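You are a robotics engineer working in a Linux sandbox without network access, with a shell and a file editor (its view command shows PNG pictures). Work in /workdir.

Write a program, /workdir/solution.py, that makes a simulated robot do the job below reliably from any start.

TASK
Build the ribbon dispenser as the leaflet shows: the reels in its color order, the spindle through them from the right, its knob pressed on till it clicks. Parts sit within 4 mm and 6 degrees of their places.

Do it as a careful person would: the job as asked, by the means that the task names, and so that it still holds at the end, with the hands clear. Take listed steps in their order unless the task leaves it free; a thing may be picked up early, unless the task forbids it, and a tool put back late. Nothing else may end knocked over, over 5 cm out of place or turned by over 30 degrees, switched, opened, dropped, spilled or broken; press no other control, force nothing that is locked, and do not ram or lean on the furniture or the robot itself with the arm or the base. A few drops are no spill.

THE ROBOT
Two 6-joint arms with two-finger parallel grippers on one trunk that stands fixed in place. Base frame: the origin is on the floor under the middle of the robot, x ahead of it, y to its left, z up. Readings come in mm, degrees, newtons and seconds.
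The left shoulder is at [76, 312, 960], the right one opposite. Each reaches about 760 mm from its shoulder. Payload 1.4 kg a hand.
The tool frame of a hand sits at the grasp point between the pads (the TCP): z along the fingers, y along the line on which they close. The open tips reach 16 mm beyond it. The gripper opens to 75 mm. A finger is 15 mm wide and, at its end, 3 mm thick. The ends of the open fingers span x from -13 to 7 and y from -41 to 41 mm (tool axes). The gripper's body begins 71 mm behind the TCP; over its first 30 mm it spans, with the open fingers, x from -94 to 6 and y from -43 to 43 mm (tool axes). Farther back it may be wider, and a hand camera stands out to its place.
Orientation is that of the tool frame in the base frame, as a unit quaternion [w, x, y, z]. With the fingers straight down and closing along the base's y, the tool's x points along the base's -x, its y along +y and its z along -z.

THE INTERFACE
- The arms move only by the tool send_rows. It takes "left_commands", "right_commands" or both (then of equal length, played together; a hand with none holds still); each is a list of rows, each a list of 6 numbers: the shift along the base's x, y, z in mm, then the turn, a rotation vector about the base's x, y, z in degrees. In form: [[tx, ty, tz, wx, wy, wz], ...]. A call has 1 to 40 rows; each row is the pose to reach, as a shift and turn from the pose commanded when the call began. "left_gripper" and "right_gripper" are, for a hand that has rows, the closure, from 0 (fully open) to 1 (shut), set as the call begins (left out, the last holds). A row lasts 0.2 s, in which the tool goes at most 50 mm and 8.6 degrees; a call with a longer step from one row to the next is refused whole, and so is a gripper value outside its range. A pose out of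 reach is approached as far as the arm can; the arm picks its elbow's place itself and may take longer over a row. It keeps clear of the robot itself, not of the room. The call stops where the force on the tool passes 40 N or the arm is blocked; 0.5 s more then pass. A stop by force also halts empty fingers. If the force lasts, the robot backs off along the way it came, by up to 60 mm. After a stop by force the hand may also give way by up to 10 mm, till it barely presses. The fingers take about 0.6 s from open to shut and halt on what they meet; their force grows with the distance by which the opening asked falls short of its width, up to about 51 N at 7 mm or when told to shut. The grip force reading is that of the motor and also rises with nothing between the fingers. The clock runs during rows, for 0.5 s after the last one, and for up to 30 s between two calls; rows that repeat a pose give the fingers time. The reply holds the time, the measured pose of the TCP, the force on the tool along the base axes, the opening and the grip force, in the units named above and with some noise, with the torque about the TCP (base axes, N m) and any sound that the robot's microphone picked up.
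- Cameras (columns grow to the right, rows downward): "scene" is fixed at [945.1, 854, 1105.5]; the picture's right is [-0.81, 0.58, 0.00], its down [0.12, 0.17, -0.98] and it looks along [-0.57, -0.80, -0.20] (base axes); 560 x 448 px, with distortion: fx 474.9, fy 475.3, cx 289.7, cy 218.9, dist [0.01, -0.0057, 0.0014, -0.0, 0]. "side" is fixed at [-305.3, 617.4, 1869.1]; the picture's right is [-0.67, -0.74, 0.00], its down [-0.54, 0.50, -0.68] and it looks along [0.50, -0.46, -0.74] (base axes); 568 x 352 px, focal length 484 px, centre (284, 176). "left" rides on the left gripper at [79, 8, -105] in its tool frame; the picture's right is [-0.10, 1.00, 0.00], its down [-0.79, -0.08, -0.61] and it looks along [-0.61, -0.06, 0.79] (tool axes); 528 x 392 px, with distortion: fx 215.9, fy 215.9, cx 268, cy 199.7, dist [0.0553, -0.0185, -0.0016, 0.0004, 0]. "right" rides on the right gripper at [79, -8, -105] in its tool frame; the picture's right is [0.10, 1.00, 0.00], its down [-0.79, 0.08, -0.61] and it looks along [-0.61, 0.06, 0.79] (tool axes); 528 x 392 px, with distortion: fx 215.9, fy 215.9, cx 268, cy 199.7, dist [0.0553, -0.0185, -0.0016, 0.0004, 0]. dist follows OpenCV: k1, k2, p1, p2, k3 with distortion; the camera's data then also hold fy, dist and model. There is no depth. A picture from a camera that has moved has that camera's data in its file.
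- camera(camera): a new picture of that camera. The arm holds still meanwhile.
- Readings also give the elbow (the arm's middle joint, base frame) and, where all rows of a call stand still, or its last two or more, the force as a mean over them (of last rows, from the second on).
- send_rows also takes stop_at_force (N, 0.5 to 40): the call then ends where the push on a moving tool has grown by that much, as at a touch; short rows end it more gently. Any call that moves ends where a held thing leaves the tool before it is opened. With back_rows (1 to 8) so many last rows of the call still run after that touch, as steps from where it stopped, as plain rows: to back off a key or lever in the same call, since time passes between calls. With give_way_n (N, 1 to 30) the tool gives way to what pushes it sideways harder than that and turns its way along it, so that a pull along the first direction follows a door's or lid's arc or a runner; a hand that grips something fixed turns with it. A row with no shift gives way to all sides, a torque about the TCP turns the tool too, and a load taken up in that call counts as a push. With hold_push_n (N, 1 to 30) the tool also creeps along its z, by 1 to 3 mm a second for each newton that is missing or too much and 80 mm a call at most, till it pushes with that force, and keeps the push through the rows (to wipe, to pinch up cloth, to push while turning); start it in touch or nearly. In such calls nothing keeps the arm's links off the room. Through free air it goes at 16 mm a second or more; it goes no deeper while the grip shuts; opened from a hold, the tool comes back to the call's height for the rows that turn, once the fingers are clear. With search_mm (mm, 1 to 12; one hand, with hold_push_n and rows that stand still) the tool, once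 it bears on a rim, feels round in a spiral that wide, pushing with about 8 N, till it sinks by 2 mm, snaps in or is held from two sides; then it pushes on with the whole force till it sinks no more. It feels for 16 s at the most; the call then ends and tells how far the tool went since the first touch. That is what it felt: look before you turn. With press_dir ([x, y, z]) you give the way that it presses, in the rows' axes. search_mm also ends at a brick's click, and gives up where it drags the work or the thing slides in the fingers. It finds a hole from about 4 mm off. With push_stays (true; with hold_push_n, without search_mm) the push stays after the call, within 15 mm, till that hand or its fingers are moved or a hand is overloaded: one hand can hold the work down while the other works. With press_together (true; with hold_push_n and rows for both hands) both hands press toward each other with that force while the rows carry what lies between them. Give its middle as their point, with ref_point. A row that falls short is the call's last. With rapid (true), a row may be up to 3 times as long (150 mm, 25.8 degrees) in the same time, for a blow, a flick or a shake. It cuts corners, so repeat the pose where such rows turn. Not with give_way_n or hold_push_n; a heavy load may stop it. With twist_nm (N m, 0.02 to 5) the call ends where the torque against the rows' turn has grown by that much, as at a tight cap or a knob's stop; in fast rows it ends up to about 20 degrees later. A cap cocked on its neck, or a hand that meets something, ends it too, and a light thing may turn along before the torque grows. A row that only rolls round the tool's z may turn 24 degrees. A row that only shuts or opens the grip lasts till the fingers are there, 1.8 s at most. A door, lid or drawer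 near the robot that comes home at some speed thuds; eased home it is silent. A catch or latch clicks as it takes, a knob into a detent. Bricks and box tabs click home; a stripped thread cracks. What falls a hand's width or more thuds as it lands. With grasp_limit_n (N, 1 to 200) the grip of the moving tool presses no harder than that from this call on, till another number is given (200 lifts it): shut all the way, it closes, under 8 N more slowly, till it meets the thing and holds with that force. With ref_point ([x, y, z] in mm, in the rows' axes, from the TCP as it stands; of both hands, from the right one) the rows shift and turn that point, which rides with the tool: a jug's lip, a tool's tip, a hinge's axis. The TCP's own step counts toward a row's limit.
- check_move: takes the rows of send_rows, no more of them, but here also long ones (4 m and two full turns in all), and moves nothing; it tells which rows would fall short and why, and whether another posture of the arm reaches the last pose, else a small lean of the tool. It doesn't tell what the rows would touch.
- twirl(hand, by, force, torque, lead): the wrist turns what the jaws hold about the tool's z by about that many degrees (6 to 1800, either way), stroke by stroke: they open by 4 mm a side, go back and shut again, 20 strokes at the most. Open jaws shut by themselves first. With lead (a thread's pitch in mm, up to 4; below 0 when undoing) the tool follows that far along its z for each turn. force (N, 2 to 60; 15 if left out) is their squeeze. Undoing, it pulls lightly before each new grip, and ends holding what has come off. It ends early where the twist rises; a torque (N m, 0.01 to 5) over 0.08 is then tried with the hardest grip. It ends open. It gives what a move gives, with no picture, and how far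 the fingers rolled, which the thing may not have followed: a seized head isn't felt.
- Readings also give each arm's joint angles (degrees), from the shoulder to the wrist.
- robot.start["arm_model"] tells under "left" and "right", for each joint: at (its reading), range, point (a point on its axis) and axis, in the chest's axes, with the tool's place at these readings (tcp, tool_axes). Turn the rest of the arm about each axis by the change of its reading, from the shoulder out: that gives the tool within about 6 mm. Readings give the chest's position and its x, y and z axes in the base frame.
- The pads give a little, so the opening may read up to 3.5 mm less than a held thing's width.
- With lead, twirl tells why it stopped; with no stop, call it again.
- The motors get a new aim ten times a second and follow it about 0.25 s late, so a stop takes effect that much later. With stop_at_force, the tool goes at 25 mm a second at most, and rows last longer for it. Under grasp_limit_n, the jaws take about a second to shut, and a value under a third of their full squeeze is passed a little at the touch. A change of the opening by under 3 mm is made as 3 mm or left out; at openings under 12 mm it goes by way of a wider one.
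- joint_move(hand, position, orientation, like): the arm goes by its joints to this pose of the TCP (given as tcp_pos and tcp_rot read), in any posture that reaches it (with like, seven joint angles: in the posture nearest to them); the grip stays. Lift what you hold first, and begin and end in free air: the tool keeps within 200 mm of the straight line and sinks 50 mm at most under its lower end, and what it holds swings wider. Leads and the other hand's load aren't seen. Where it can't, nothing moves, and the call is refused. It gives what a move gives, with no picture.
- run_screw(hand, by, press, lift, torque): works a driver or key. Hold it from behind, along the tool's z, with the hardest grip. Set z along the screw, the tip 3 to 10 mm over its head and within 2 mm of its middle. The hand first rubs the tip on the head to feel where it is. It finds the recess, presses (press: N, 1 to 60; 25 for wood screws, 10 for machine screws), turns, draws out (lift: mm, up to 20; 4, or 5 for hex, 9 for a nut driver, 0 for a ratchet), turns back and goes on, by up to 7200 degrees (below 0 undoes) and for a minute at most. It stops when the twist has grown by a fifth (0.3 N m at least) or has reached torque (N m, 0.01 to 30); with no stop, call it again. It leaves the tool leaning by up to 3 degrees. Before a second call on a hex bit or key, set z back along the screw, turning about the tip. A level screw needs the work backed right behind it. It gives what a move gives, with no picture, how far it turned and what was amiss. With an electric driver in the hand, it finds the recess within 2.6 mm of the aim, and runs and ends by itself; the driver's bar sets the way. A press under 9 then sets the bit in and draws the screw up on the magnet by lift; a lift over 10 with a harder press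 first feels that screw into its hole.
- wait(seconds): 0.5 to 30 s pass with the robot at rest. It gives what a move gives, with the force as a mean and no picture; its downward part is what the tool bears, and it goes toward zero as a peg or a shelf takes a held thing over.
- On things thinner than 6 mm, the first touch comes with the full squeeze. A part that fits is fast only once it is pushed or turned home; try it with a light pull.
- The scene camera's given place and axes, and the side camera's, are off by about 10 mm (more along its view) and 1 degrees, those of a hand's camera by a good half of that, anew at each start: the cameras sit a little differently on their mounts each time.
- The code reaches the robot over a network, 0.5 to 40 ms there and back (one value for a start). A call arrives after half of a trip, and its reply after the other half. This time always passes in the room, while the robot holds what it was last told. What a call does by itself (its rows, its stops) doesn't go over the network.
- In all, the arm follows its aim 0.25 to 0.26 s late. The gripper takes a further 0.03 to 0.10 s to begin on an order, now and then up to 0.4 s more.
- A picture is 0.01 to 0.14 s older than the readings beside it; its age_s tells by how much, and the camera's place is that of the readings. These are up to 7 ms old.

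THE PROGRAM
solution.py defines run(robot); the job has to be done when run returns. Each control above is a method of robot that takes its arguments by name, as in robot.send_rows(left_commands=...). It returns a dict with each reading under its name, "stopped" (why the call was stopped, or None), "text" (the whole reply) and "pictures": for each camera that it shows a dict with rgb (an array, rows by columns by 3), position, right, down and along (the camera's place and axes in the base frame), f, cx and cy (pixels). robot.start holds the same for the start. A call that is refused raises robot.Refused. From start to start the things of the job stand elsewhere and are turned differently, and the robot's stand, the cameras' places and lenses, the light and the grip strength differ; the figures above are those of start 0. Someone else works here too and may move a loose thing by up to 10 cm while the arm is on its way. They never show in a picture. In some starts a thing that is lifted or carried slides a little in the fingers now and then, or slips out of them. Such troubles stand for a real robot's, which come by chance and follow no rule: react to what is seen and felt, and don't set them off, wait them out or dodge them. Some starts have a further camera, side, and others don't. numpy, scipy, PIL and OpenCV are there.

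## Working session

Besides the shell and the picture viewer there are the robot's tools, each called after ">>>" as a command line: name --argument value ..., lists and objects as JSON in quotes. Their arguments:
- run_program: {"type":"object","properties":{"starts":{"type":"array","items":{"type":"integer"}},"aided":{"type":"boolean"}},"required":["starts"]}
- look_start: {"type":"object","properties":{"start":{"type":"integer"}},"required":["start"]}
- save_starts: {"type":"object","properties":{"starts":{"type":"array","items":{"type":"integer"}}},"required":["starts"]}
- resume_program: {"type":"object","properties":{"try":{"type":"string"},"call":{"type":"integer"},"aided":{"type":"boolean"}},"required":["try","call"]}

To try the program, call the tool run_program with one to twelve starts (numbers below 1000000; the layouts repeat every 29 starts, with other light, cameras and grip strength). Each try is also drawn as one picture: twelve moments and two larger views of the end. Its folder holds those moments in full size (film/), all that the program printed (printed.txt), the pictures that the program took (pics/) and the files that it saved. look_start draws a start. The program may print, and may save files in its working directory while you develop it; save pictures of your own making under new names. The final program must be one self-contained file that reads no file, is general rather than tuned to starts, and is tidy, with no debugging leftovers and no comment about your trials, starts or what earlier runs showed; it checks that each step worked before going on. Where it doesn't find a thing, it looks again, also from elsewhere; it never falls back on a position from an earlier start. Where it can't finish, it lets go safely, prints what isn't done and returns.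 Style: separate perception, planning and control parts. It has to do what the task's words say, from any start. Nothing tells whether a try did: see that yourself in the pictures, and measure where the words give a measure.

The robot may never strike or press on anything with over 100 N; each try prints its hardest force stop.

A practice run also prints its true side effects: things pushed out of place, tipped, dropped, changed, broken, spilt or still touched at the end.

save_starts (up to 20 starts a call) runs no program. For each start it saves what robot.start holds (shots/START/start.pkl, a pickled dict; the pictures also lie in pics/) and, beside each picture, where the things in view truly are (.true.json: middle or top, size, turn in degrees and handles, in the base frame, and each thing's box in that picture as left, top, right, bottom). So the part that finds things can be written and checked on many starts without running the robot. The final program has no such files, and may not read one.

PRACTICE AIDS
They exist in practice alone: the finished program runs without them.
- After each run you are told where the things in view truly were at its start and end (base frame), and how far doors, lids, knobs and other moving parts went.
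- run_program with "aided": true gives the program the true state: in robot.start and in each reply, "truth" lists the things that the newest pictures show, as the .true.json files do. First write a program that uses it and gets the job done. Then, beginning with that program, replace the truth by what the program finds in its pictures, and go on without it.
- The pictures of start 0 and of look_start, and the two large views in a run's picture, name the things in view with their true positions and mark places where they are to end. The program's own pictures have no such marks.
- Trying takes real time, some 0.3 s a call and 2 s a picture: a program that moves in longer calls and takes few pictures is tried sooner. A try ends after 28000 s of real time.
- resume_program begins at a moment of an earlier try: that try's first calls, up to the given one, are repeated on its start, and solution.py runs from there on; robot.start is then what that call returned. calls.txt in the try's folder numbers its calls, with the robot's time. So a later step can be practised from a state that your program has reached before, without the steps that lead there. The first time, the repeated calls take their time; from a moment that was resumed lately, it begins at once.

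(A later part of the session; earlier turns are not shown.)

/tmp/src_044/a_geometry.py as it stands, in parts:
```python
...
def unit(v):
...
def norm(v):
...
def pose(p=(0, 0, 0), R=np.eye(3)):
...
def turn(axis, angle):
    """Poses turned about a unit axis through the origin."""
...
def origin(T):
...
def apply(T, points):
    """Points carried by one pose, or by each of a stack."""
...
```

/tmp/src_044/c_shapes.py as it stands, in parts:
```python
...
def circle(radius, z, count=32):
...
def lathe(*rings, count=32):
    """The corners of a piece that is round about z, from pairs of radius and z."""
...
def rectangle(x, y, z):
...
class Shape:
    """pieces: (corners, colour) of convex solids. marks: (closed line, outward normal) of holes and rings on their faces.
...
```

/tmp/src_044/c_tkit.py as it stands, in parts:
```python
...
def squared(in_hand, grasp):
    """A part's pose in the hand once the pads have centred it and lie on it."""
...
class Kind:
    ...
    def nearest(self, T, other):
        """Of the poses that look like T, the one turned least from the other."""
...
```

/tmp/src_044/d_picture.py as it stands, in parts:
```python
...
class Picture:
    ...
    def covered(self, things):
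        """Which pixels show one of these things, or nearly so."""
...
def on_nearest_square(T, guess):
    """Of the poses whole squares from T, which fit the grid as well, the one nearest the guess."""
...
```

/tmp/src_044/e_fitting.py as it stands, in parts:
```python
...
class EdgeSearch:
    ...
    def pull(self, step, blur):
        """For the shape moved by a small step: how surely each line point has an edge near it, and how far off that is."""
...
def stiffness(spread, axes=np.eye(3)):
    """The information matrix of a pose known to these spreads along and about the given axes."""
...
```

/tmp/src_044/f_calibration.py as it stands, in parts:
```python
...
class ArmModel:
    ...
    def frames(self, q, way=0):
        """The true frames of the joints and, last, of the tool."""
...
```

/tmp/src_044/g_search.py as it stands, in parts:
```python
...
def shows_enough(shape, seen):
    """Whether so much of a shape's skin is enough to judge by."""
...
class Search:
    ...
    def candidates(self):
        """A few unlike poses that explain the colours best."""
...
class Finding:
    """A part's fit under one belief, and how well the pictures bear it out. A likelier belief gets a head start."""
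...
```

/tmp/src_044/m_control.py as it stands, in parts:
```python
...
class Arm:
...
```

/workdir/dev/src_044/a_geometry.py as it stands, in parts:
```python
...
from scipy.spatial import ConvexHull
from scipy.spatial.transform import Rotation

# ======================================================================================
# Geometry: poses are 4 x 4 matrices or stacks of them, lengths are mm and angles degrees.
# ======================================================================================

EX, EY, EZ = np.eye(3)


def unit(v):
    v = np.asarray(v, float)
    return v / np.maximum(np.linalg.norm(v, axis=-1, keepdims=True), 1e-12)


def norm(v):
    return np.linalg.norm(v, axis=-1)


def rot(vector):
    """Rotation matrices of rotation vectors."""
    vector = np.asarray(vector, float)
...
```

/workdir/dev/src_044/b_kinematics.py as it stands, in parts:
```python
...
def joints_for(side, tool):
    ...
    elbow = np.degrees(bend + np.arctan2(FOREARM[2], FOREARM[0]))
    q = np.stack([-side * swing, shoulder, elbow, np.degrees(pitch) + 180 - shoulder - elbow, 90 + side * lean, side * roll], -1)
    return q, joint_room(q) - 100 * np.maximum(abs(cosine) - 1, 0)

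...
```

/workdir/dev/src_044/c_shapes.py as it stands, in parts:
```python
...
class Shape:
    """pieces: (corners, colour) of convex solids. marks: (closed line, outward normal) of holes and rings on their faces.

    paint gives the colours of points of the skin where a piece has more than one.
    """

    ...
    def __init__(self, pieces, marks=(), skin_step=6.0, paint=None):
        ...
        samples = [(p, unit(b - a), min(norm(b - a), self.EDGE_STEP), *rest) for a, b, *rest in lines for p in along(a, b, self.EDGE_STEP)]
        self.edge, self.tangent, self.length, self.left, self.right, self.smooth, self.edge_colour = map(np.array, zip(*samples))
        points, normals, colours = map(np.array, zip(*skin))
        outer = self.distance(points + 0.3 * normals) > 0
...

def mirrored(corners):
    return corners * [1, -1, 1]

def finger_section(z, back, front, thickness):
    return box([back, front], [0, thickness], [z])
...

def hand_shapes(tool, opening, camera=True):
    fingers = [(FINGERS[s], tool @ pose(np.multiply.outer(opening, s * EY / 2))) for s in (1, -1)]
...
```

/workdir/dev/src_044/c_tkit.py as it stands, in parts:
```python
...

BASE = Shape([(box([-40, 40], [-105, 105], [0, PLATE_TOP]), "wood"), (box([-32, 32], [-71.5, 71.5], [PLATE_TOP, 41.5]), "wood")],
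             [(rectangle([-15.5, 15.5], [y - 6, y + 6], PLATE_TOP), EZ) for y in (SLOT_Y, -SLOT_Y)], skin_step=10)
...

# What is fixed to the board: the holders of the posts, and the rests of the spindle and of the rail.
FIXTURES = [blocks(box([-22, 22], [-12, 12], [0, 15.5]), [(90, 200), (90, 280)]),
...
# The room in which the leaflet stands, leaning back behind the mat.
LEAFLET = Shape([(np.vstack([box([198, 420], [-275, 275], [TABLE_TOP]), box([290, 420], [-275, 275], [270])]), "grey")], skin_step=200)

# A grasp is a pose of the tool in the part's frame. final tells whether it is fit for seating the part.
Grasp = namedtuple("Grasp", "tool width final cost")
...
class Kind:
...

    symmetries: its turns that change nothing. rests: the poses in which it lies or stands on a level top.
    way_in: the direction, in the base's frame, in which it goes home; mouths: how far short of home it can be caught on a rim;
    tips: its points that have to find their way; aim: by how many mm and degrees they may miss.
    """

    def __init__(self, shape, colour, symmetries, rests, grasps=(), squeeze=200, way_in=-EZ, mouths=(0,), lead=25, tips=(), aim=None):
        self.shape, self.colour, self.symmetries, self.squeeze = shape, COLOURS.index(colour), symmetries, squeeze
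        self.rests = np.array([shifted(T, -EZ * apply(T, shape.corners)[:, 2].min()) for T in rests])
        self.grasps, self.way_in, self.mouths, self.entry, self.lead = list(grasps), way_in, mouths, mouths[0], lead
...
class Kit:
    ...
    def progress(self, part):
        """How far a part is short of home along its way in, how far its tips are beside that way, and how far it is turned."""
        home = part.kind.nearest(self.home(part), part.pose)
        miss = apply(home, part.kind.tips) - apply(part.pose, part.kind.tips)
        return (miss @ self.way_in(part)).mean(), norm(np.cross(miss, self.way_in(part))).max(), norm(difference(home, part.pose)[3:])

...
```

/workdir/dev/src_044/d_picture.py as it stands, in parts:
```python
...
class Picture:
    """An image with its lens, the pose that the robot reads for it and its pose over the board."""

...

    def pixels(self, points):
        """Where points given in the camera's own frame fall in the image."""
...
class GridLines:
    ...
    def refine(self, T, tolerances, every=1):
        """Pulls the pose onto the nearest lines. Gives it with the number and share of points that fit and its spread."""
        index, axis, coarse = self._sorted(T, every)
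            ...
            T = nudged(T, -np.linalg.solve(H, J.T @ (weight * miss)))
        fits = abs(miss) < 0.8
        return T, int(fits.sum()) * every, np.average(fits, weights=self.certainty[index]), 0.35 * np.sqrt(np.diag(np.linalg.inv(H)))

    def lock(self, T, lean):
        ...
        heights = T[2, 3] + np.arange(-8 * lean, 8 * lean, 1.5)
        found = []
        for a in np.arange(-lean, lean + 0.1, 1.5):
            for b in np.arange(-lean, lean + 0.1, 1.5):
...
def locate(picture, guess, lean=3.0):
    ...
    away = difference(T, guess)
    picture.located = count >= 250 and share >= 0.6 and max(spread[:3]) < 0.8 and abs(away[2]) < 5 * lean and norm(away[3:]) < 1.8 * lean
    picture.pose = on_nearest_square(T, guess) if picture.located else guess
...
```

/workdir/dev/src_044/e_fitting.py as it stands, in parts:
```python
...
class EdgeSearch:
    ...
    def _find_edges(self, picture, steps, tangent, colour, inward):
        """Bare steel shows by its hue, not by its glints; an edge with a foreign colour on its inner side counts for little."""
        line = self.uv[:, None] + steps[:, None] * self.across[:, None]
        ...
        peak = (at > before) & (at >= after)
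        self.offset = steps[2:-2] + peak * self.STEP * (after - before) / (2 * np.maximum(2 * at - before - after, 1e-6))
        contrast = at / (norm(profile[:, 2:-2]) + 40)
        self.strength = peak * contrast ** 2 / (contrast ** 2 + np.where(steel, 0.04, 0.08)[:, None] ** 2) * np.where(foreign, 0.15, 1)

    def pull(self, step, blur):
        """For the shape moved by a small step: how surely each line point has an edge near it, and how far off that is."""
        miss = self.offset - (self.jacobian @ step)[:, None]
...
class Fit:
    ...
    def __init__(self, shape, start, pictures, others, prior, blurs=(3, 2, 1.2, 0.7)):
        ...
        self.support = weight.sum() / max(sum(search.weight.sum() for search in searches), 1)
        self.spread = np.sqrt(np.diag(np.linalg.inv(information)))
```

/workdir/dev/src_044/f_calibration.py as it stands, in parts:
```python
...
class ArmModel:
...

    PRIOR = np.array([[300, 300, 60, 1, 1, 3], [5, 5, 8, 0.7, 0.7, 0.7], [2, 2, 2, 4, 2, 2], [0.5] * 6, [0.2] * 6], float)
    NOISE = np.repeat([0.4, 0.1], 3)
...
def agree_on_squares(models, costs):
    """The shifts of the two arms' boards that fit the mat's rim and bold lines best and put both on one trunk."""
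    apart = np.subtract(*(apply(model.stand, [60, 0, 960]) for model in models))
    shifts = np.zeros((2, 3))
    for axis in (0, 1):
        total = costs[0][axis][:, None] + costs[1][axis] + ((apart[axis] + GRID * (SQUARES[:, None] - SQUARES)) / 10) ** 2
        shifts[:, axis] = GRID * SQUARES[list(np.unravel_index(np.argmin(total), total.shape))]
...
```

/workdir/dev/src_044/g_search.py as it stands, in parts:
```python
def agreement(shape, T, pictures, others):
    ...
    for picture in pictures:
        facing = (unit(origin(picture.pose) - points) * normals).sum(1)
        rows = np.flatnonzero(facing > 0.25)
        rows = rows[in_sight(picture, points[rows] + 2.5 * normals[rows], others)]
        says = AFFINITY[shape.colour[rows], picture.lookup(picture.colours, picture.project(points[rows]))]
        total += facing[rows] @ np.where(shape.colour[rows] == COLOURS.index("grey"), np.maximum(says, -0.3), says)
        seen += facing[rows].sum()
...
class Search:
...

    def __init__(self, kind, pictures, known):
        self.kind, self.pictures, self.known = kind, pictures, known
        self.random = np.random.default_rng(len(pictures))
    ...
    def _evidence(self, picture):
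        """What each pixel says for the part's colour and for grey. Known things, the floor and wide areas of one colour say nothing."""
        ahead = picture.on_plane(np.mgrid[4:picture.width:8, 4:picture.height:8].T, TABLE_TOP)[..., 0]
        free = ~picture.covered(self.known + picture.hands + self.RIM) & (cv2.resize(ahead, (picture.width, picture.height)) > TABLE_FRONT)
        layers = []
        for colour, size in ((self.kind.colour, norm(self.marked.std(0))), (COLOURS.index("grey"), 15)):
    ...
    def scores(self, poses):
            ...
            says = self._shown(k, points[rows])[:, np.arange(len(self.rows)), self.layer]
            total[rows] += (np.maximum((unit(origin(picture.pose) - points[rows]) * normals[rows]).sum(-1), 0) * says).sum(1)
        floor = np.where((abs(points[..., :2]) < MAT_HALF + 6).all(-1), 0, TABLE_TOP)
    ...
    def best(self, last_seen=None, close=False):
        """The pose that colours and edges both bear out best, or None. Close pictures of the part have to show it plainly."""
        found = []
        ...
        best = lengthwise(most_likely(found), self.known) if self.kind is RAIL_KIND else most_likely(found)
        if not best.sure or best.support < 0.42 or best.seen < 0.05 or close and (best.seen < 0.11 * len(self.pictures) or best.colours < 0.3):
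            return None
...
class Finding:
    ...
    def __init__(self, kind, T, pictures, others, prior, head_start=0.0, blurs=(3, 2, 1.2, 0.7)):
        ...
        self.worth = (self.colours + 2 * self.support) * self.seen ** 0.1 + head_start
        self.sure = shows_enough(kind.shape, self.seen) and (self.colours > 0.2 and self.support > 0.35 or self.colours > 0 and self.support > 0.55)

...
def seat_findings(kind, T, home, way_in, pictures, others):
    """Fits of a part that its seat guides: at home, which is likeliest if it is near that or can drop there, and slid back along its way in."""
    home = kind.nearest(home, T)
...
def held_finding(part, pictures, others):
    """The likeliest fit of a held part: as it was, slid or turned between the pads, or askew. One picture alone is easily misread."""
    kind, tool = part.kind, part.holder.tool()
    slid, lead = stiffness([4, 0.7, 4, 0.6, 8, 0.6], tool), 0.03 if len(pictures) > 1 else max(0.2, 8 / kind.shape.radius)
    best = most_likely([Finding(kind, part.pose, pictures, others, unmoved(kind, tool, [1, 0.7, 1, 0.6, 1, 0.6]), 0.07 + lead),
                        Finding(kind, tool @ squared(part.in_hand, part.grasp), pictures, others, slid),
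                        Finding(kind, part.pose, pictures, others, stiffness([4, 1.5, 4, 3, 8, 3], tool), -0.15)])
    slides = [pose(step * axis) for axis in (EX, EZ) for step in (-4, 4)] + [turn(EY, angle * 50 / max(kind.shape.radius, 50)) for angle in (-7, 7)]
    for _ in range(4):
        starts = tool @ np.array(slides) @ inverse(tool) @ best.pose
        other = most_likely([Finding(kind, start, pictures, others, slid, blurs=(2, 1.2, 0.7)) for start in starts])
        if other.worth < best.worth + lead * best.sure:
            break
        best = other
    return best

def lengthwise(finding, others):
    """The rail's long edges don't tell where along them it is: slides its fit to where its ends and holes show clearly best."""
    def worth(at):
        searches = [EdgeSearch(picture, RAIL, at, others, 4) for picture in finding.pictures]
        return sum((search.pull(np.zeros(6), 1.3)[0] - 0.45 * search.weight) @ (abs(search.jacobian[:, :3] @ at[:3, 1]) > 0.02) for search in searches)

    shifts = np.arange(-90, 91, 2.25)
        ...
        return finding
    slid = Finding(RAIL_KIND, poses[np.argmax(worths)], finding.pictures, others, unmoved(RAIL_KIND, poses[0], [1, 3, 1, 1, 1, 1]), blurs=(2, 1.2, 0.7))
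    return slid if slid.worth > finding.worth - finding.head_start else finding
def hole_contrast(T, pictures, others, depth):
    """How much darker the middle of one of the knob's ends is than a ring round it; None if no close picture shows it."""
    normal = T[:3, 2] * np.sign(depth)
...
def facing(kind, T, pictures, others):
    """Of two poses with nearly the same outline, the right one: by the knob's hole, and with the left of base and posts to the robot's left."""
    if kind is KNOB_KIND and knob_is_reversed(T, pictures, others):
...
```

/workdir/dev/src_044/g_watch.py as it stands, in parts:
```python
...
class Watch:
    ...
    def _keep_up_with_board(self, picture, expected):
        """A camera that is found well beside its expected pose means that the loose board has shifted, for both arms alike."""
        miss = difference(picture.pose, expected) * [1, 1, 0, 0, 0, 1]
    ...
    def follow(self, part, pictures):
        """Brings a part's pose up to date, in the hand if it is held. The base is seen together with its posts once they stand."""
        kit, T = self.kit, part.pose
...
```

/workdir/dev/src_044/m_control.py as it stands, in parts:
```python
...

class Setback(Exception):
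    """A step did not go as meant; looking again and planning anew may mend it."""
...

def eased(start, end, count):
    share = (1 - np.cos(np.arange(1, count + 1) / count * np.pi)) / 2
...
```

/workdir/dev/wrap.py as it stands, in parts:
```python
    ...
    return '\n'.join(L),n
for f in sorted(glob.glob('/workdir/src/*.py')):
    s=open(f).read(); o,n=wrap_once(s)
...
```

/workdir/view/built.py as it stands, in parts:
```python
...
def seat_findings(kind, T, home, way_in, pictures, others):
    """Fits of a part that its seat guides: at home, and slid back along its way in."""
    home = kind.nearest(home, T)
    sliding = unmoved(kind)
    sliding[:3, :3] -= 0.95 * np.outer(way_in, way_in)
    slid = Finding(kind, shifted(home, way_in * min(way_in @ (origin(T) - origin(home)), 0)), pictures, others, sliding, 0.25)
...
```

```bash
cd /workdir/dev && cat > t.py <<'E'
from ed import *
def head(*lines):
    bar='# '+'='*86
    return '\n'.join([bar]+[('# '+l).rstrip() for l in lines]+[bar])+'\n'
def pre(f,text):
    import glob
    f=glob.glob('/workdir/src/'+f+'*')[0]; s=open(f).read(); open(f,'w').write(text+'\n\n'+s)
# exceptions to the top
between('m_','class Setback','def eased','')
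sub('a_','from scipy.spatial.transform import Rotation\n\n','''from scipy.spatial.transform import Rotation


class Setback(Exception):
    """A step did not go as meant; looking again and planning anew may mend it."""


class Blocked(Setback):
    """The robot ended a call because a tool stayed far behind its command."""


class OutOfReach(Setback):
    """No grasp reaches a part where it lies."""


class GiveUp(Exception):
    """The job can't be finished."""


''')
sub('b_','''    q = np.stack([-side * swing, shoulder, elbow, np.degrees(pitch) + 180 - shoulder - elbow, 90 + side * lean, side * roll], -1)
''','''    nod = np.degrees(pitch) + 180 - shoulder - elbow
    q = np.stack([-side * swing, shoulder, elbow, nod, 90 + side * lean, side * roll], -1)
''')
sub('c_s','''    """pieces: (corners, colour) of convex solids. marks: (closed line, outward normal) of holes and rings on their faces.

    paint gives the colours of points of the skin where a piece has more than one.
''','''    """A solid with points along its edges and on its skin.

    pieces: (corners, colour) of convex solids.
    marks: (closed line, outward normal) of holes and rings on their faces.
    paint: gives the colours of points of the skin where a piece has more than one.
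''')
sub('c_s','''        self.edge, self.tangent, self.length, self.left, self.right, self.smooth, self.edge_colour = map(np.array, zip(*samples))
''','''        columns = map(np.array, zip(*samples))
        self.edge, self.tangent, self.length, self.left, self.right, self.smooth, self.edge_colour = columns
''')
between('c_s','def finger_section','def hand_shapes','''def solid(colour, *pieces, marks=(), skin_step=6.0):
    """A shape of one colour."""
    return Shape([(corners, colour) for corners in pieces], marks, skin_step)


# The hand's shapes are given in the tool frame, those of wrist and forearm in their joints' frames.
FINGER_SECTIONS = [box([back, front], [0, thickness], [z]) for z, back, front, thickness in
                   ((16, -4, 6, 3), (-10, -28, 6.5, 7), (-38, -54, 7, 18), (-55, -90, 7.5, 25), (-68, -90, 7.5, 25))]
FINGER_PIECES = [np.vstack(FINGER_SECTIONS[k:k + 2]) for k in range(4)]
FINGERS = {side: solid("grey", *[piece * [1, side, 1] for piece in FINGER_PIECES], skin_step=8) for side in (1, -1)}
PALM = solid("grey", box([-94, 8], [-45, 45], [-92, -62]), lathe((36, -92), (33, -195), count=12) - 44 * EX,
             skin_step=16)
CAMERA_HOUSING = solid("grey", box([-10, 70], [-14, 14], [-125, -95]), box([62, 104], [-28, 28], [-135, -90]),
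                       skin_step=14)
WRIST_LINK = solid("grey", apply(turn(EX, 90), lathe((32, -36), (32, 36), count=8)),
                   box([-36, 50], [-32, 32], [-104, -30]),
                   apply(turn(EY, 90), lathe((31, 30), (31, 93), count=12)) - WRIST * EZ, skin_step=20)
FOREARM_LINK = solid("grey", np.vstack([box([0], [-35, 35], [-30, 85]), box([245], [-30, 30], [32, 88])]), skin_step=30)


''')
between('c_s','def mirrored','def solid','')
between('c_t','BASE = Shape','# What is fixed','''BASE = solid("wood", box([-40, 40], [-105, 105], [0, PLATE_TOP]), box([-32, 32], [-71.5, 71.5], [PLATE_TOP, 41.5]),
             marks=[(rectangle([-15.5, 15.5], [y - 6, y + 6], PLATE_TOP), EZ) for y in (SLOT_Y, -SLOT_Y)], skin_step=10)
POST = solid("wood", np.vstack([box([-25.5, 25.5], [-6, 6], [-32, 22.5]), box([-17, 17], [-6, 6], [40])]),
             box([-15, 15], [-5.5, 5.5], [-48, -32]), lathe((4, 40), (4, 48), (2.5, 52), count=16),
             marks=[(apply(ACROSS, circle(4.5, 6, 16)), EY), (apply(ACROSS, circle(5, -6, 16)), -EY)])
POST_SEATS = [pose([0, y, AXLE_HEIGHT]) for y in (-SLOT_Y, SLOT_Y)]
RAIL = solid("wood", box([-15, 15], [-100, 100], [-6, 6]),
             marks=[(circle(4.5, 6 * s, 16) + y * EY, s * EZ) for s in (1, -1) for y in (SLOT_Y, -SLOT_Y)])
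KNOB = solid("brown", lathe((12, -10), (12, 8), (10, 10)), marks=[(circle(4, -10, 12), -EZ)], skin_step=4)
SPINDLE = Shape([(lathe((10, -10), (12, -8), (12, 10)), "brown"),
                 (lathe((4, 10), (4, 193), (2.5, 198.5), count=16), "grey")], skin_step=4)

# The base with both posts standing in it.
FRAME = solid("wood", *BASE.pieces, *[apply(T, POST.pieces[k]) for T in POST_SEATS for k in (0, 2)],
              marks=[(apply(T, line), normal) for T in POST_SEATS for line, normal in POST.marks], skin_step=8)


def blocks(corners, places):
    return solid("wood", *[corners + [x, y, 0] for x, y in places], skin_step=20)


''')
between('c_t','LEAFLET = ','# A grasp is','''LEAFLET = solid("grey", np.vstack([box([198, 420], [-275, 275], [TABLE_TOP]), box([290, 420], [-275, 275], [270])]),
                skin_step=200)

''')
between('c_t','    symmetries: its turns','    """\n\n    def __init__(self, shape, colour','''    symmetries: its turns that change nothing.
    rests: the poses in which it lies or stands on a level top.
    squeeze: the hardest grip that it takes, in N.
    way_in: the direction, in the base's frame, in which it goes home.
    mouths: how far short of home it can be caught on a rim; lead: how far before the first of them its approach begins.
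    tips: its points that have to find their way; aim: by how many mm and degrees they may miss.
''')
sub('c_t','''        """How far a part is short of home along its way in, how far its tips are beside that way, and how far it is turned."""
        home = part.kind.nearest(self.home(part), part.pose)
''','''        """How far a part is short of home, how far its tips are beside its way in, and how far it is turned."""
        home, way_in = part.kind.nearest(self.home(part), part.pose), self.way_in(part)
''')
sub('c_t','(miss @ self.way_in(part)).mean(), norm(np.cross(miss, self.way_in(part))).max()','(miss @ way_in).mean(), norm(np.cross(miss, way_in)).max()')
# pictures
between('d_','    """An image with its lens','    def pixels','''    """An image with its lens, the colour of each pixel, and its pose over the board with that pose's spread."""

    def __init__(self, data):
        self.rgb = np.asarray(data["rgb"])
        self.height, self.width = self.rgb.shape[:2]
        self.K = np.array([[data["f"], 0, data["cx"]], [0, data.get("fy", data["f"]), data["cy"]], [0, 0, 1]], float)
        self.dist = np.array(data.get("dist", np.zeros(5)), float)
        self.pose, self.located, self.spread = None, False, None
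        self.hands = []
        self.smooth = self._blurred(0.6)
        self.mat = self._mat_mask()
        self.colours = self._colours()

    def _blurred(self, sigma):
        return cv2.GaussianBlur(self.rgb.astype(np.float32), (0, 0), sigma)

    def _mat_mask(self):
        red, green, blue = np.moveaxis(np.log(self._blurred(1.2) + 4), 2, 0)
        over_red, over_blue = green - red, green - blue
        return (over_red > 0.17) & (over_blue > -0.1) & (over_blue < 0.2 + 0.3 * over_red)

    def _colours(self):
        """Each pixel's index in COLOURS."""
        logs = np.log(self._blurred(0.8) + 6)
        logs -= np.median(logs[self.mat], 0) if self.mat.sum() > 5000 else np.log(USUAL_MAT)
        red, blue, light = logs[..., 0] - logs[..., 1], logs[..., 2] - logs[..., 1], logs.mean(2)
        distances = [(red - r) ** 2 + (blue - b) ** 2 + (name == "brown") * (light > 0.25) for name, r, b in HUES]
        colours = np.array([COLOURS.index(name) for name, _, _ in HUES], np.uint8)[np.argmin(distances, 0)]
        dull = (colours == COLOURS.index("grey")) & (light < 0.1) | (colours == COLOURS.index("mat")) & (light < -0.9)
        colours[dull] = COLOURS.index("dull")
        return colours

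''')
sub('d_','Pulls the pose onto the nearest lines. Gives it with the number and share of points that fit and its spread.','Pulls the pose onto the nearest lines; gives it, the number and share of points that fit, and its spread.')
sub('d_','''        fits = abs(miss) < 0.8
        return T, int(fits.sum()) * every, np.average(fits, weights=self.certainty[index]), 0.35 * np.sqrt(np.diag(np.linalg.inv(H)))''','''        fits, spread = abs(miss) < 0.8, 0.35 * np.sqrt(np.diag(np.linalg.inv(H)))
        return T, int(fits.sum()) * every, np.average(fits, weights=self.certainty[index]), spread''')
between('d_','    picture.located = count >= 250',None,'''    sharp = count >= 250 and share >= 0.6 and max(spread[:3]) < 0.8
    picture.located = sharp and abs(away[2]) < 5 * lean and norm(away[3:]) < 1.8 * lean
    picture.pose = on_nearest_square(T, guess) if picture.located else guess
    picture.spread = spread
    return lines
''')
pre('e_',head("Perception: fitting a shape's edges to those in the pictures"))
sub('e_','''"""Bare steel shows by its hue, not by its glints; an edge with a foreign colour on its inner side counts for little."""''','''"""Bare steel shows by its hue, not its glints; an edge with a foreign colour inside counts for little."""''')
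sub('e_','''        self.offset = steps[2:-2] + peak * self.STEP * (after - before) / (2 * np.maximum(2 * at - before - after, 1e-6))
        contrast = at / (norm(profile[:, 2:-2]) + 40)
        self.strength = peak * contrast ** 2 / (contrast ** 2 + np.where(steel, 0.04, 0.08)[:, None] ** 2) * np.where(foreign, 0.15, 1)''','''        curvature = np.maximum(2 * at - before - after, 1e-6)
        self.offset = steps[2:-2] + peak * self.STEP * (after - before) / (2 * curvature)
        contrast, faint = at / (norm(profile[:, 2:-2]) + 40), np.where(steel, 0.04, 0.08)[:, None]
        self.strength = peak * contrast ** 2 / (contrast ** 2 + faint ** 2) * np.where(foreign, 0.15, 1)''')
sub('e_','For the shape moved by a small step: how surely each line point has an edge near it, and how far off that is.','For the shape moved by a small step: how surely each line point has an edge near it, and how far off.')
sub('e_','''        self.spread = np.sqrt(np.diag(np.linalg.inv(information)))
''','')
pre('f_',head("Perception: each arm's errors, learnt from where its camera finds itself"))
sub('f_','''    PRIOR = np.array([[300, 300, 60, 1, 1, 3], [5, 5, 8, 0.7, 0.7, 0.7], [2, 2, 2, 4, 2, 2], [0.5] * 6, [0.2] * 6], float)''','''    PRIOR = np.array([[300, 300, 60, 1, 1, 3], [5, 5, 8, 0.7, 0.7, 0.7], [2, 2, 2, 4, 2, 2], [0.5] * 6, [0.2] * 6])''')
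sub('f_','''        total = costs[0][axis][:, None] + costs[1][axis] + ((apart[axis] + GRID * (SQUARES[:, None] - SQUARES)) / 10) ** 2''','''        trunks_apart = apart[axis] + GRID * (SQUARES[:, None] - SQUARES)
        total = costs[0][axis][:, None] + costs[1][axis] + (trunks_apart / 10) ** 2''')
sub('f_','''    apart = np.subtract''','''    offset = np.subtract'''); sub('f_','apart[axis]','offset[axis]')
pre('g_s',head("Perception: finding the parts, and following them on the mat, in the hand and in their seats"))
between('g_s','    RIM = [','\n    def __init__(self, kind, pictures, known)','''    RIM = [(solid("wood", box(x, y, [TABLE_TOP, 0]), skin_step=60), np.eye(4)) for s in (1, -1) for x, y in
           [([154 * s, 160 * s], [y, y + 120]) for y in range(-420, 420, 120)]
           + [([x, x + 80], [414 * s, 420 * s]) for x in range(-160, 160, 80)]]
''')
sub('g_s','''"""What each pixel says for the part's colour and for grey. Known things, the floor and wide areas of one colour say nothing."""''','''"""What each pixel says for the part's colour and for grey.

        Known things, the floor and wide areas of one colour say nothing.
        """''')
sub('g_s','''        free = ~picture.covered(self.known + picture.hands + self.RIM) & (cv2.resize(ahead, (picture.width, picture.height)) > TABLE_FRONT)''','''        over_table = cv2.resize(ahead, (picture.width, picture.height)) > TABLE_FRONT
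        free = ~picture.covered(self.known + picture.hands + self.RIM) & over_table''')
sub('g_s','''            total[rows] += (np.maximum((unit(origin(picture.pose) - points[rows]) * normals[rows]).sum(-1), 0) * says).sum(1)''','''            squarely = (unit(origin(picture.pose) - points[rows]) * normals[rows]).sum(-1)
            total[rows] += (np.maximum(squarely, 0) * says).sum(1)''')
sub('g_s','''        facing = (unit(origin(picture.pose) - points) * normals).sum(1)
        rows = np.flatnonzero(facing > 0.25)''','''        squarely = (unit(origin(picture.pose) - points) * normals).sum(1)
        rows = np.flatnonzero(squarely > 0.25)''')
sub('g_s','facing[rows]','squarely[rows]',0)
sub('g_s','The pose that colours and edges both bear out best, or None. Close pictures of the part have to show it plainly.','The pose that colours and edges both bear out best, or None. Close pictures have to show the part plainly.')
sub('g_s','''        found = []
        for T in [*self.candidates(), *[last_seen] * (last_seen is not None), *[SPINDLE_ON_RESTS] * (self.kind is SPINDLE_KIND)]:''','''        found, hints = [], [last_seen, SPINDLE_ON_RESTS if self.kind is SPINDLE_KIND else None]
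        for T in [*self.candidates(), *(hint for hint in hints if hint is not None)]:''')
sub('g_s','''        if not best.sure or best.support < 0.42 or best.seen < 0.05 or close and (best.seen < 0.11 * len(self.pictures) or best.colours < 0.3):''','''        plain = best.seen >= 0.11 * len(self.pictures) and best.colours >= 0.3
        if not best.sure or best.support < 0.42 or best.seen < 0.05 or close and not plain:''')
sub('g_s','''        self.sure = shows_enough(kind.shape, self.seen) and (self.colours > 0.2 and self.support > 0.35 or self.colours > 0 and self.support > 0.55)''','''        borne_out = self.colours > 0.2 and self.support > 0.35 or self.colours > 0 and self.support > 0.55
        self.sure = shows_enough(kind.shape, self.seen) and borne_out''')
sub('g_s','''"""Fits of a part that its seat guides: at home, which is likeliest if it is near that or can drop there, and slid back along its way in."""''','''"""Fits of a part that its seat guides: at home, and slid back along its way in.

    Home is likeliest if the part is near it or can drop there.
    """''')
between('g_s','    """The likeliest fit of a held part','    for _ in range(4):','''    """The likeliest fit of a held part: as it was, slid or turned between the pads, or askew.

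    One picture alone is easily misread, so then a change has to lead by more.
    """
    kind, tool = part.kind, part.holder.tool()
    lead = 0.03 if len(pictures) > 1 else max(0.2, 8 / kind.shape.radius)
    fast = unmoved(kind, tool, [1, 0.7, 1, 0.6, 1, 0.6])
    slid, askew = stiffness([4, 0.7, 4, 0.6, 8, 0.6], tool), stiffness([4, 1.5, 4, 3, 8, 3], tool)
    best = most_likely([Finding(kind, part.pose, pictures, others, fast, 0.07 + lead),
                        Finding(kind, tool @ squared(part.in_hand, part.grasp), pictures, others, slid),
                        Finding(kind, part.pose, pictures, others, askew, -0.15)])
    slides = [pose(step * axis) for axis in (EX, EZ) for step in (-4, 4)]
    slides += [turn(EY, angle * 50 / max(kind.shape.radius, 50)) for angle in (-7, 7)]
''')
sub('g_s','''"""The rail's long edges don't tell where along them it is: slides its fit to where its ends and holes show clearly best."""''','''"""Slides the rail's fit to where its ends and holes show clearly best, which its long edges don't tell."""''')
sub('g_s','''        return sum((search.pull(np.zeros(6), 1.3)[0] - 0.45 * search.weight) @ (abs(search.jacobian[:, :3] @ at[:3, 1]) > 0.02) for search in searches)''','''        return sum((search.pull(np.zeros(6), 1.3)[0] - 0.45 * search.weight)
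                   @ (abs(search.jacobian[:, :3] @ at[:3, 1]) > 0.02) for search in searches)''')
sub('g_s','''    slid = Finding(RAIL_KIND, poses[np.argmax(worths)], finding.pictures, others, unmoved(RAIL_KIND, poses[0], [1, 3, 1, 1, 1, 1]), blurs=(2, 1.2, 0.7))''','''    prior = unmoved(RAIL_KIND, poses[0], [1, 3, 1, 1, 1, 1])
    slid = Finding(RAIL_KIND, poses[np.argmax(worths)], finding.pictures, others, prior, blurs=(2, 1.2, 0.7))''')
sub('g_s',"How much darker the middle of one of the knob's ends is than a ring round it; None if no close picture shows it.","How much darker the middle of one end of the knob is than a ring round it; None if no close picture shows it.")
sub('g_s','''"""Of two poses with nearly the same outline, the right one: by the knob's hole, and with the left of base and posts to the robot's left."""''','''"""Of two poses with nearly the same outline, the right one.

    The knob's hole tells its ends apart; the left of base and posts is that to the robot's left.
    """''')
sub('g_w','A camera that is found well beside its expected pose means that the loose board has shifted, for both arms alike.','A camera found well beside its expected pose means that the loose board has shifted, for both arms alike.')
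sub('g_w','''"""Brings a part's pose up to date, in the hand if it is held. The base is seen together with its posts once they stand."""''','''"""Brings a part's pose up to date, in the hand if it is held. Standing posts are seen as one with the base."""''')
E
python3 t.py; cd .. && python3 dev/wrap.py s | wc -l
```

```text
55
```

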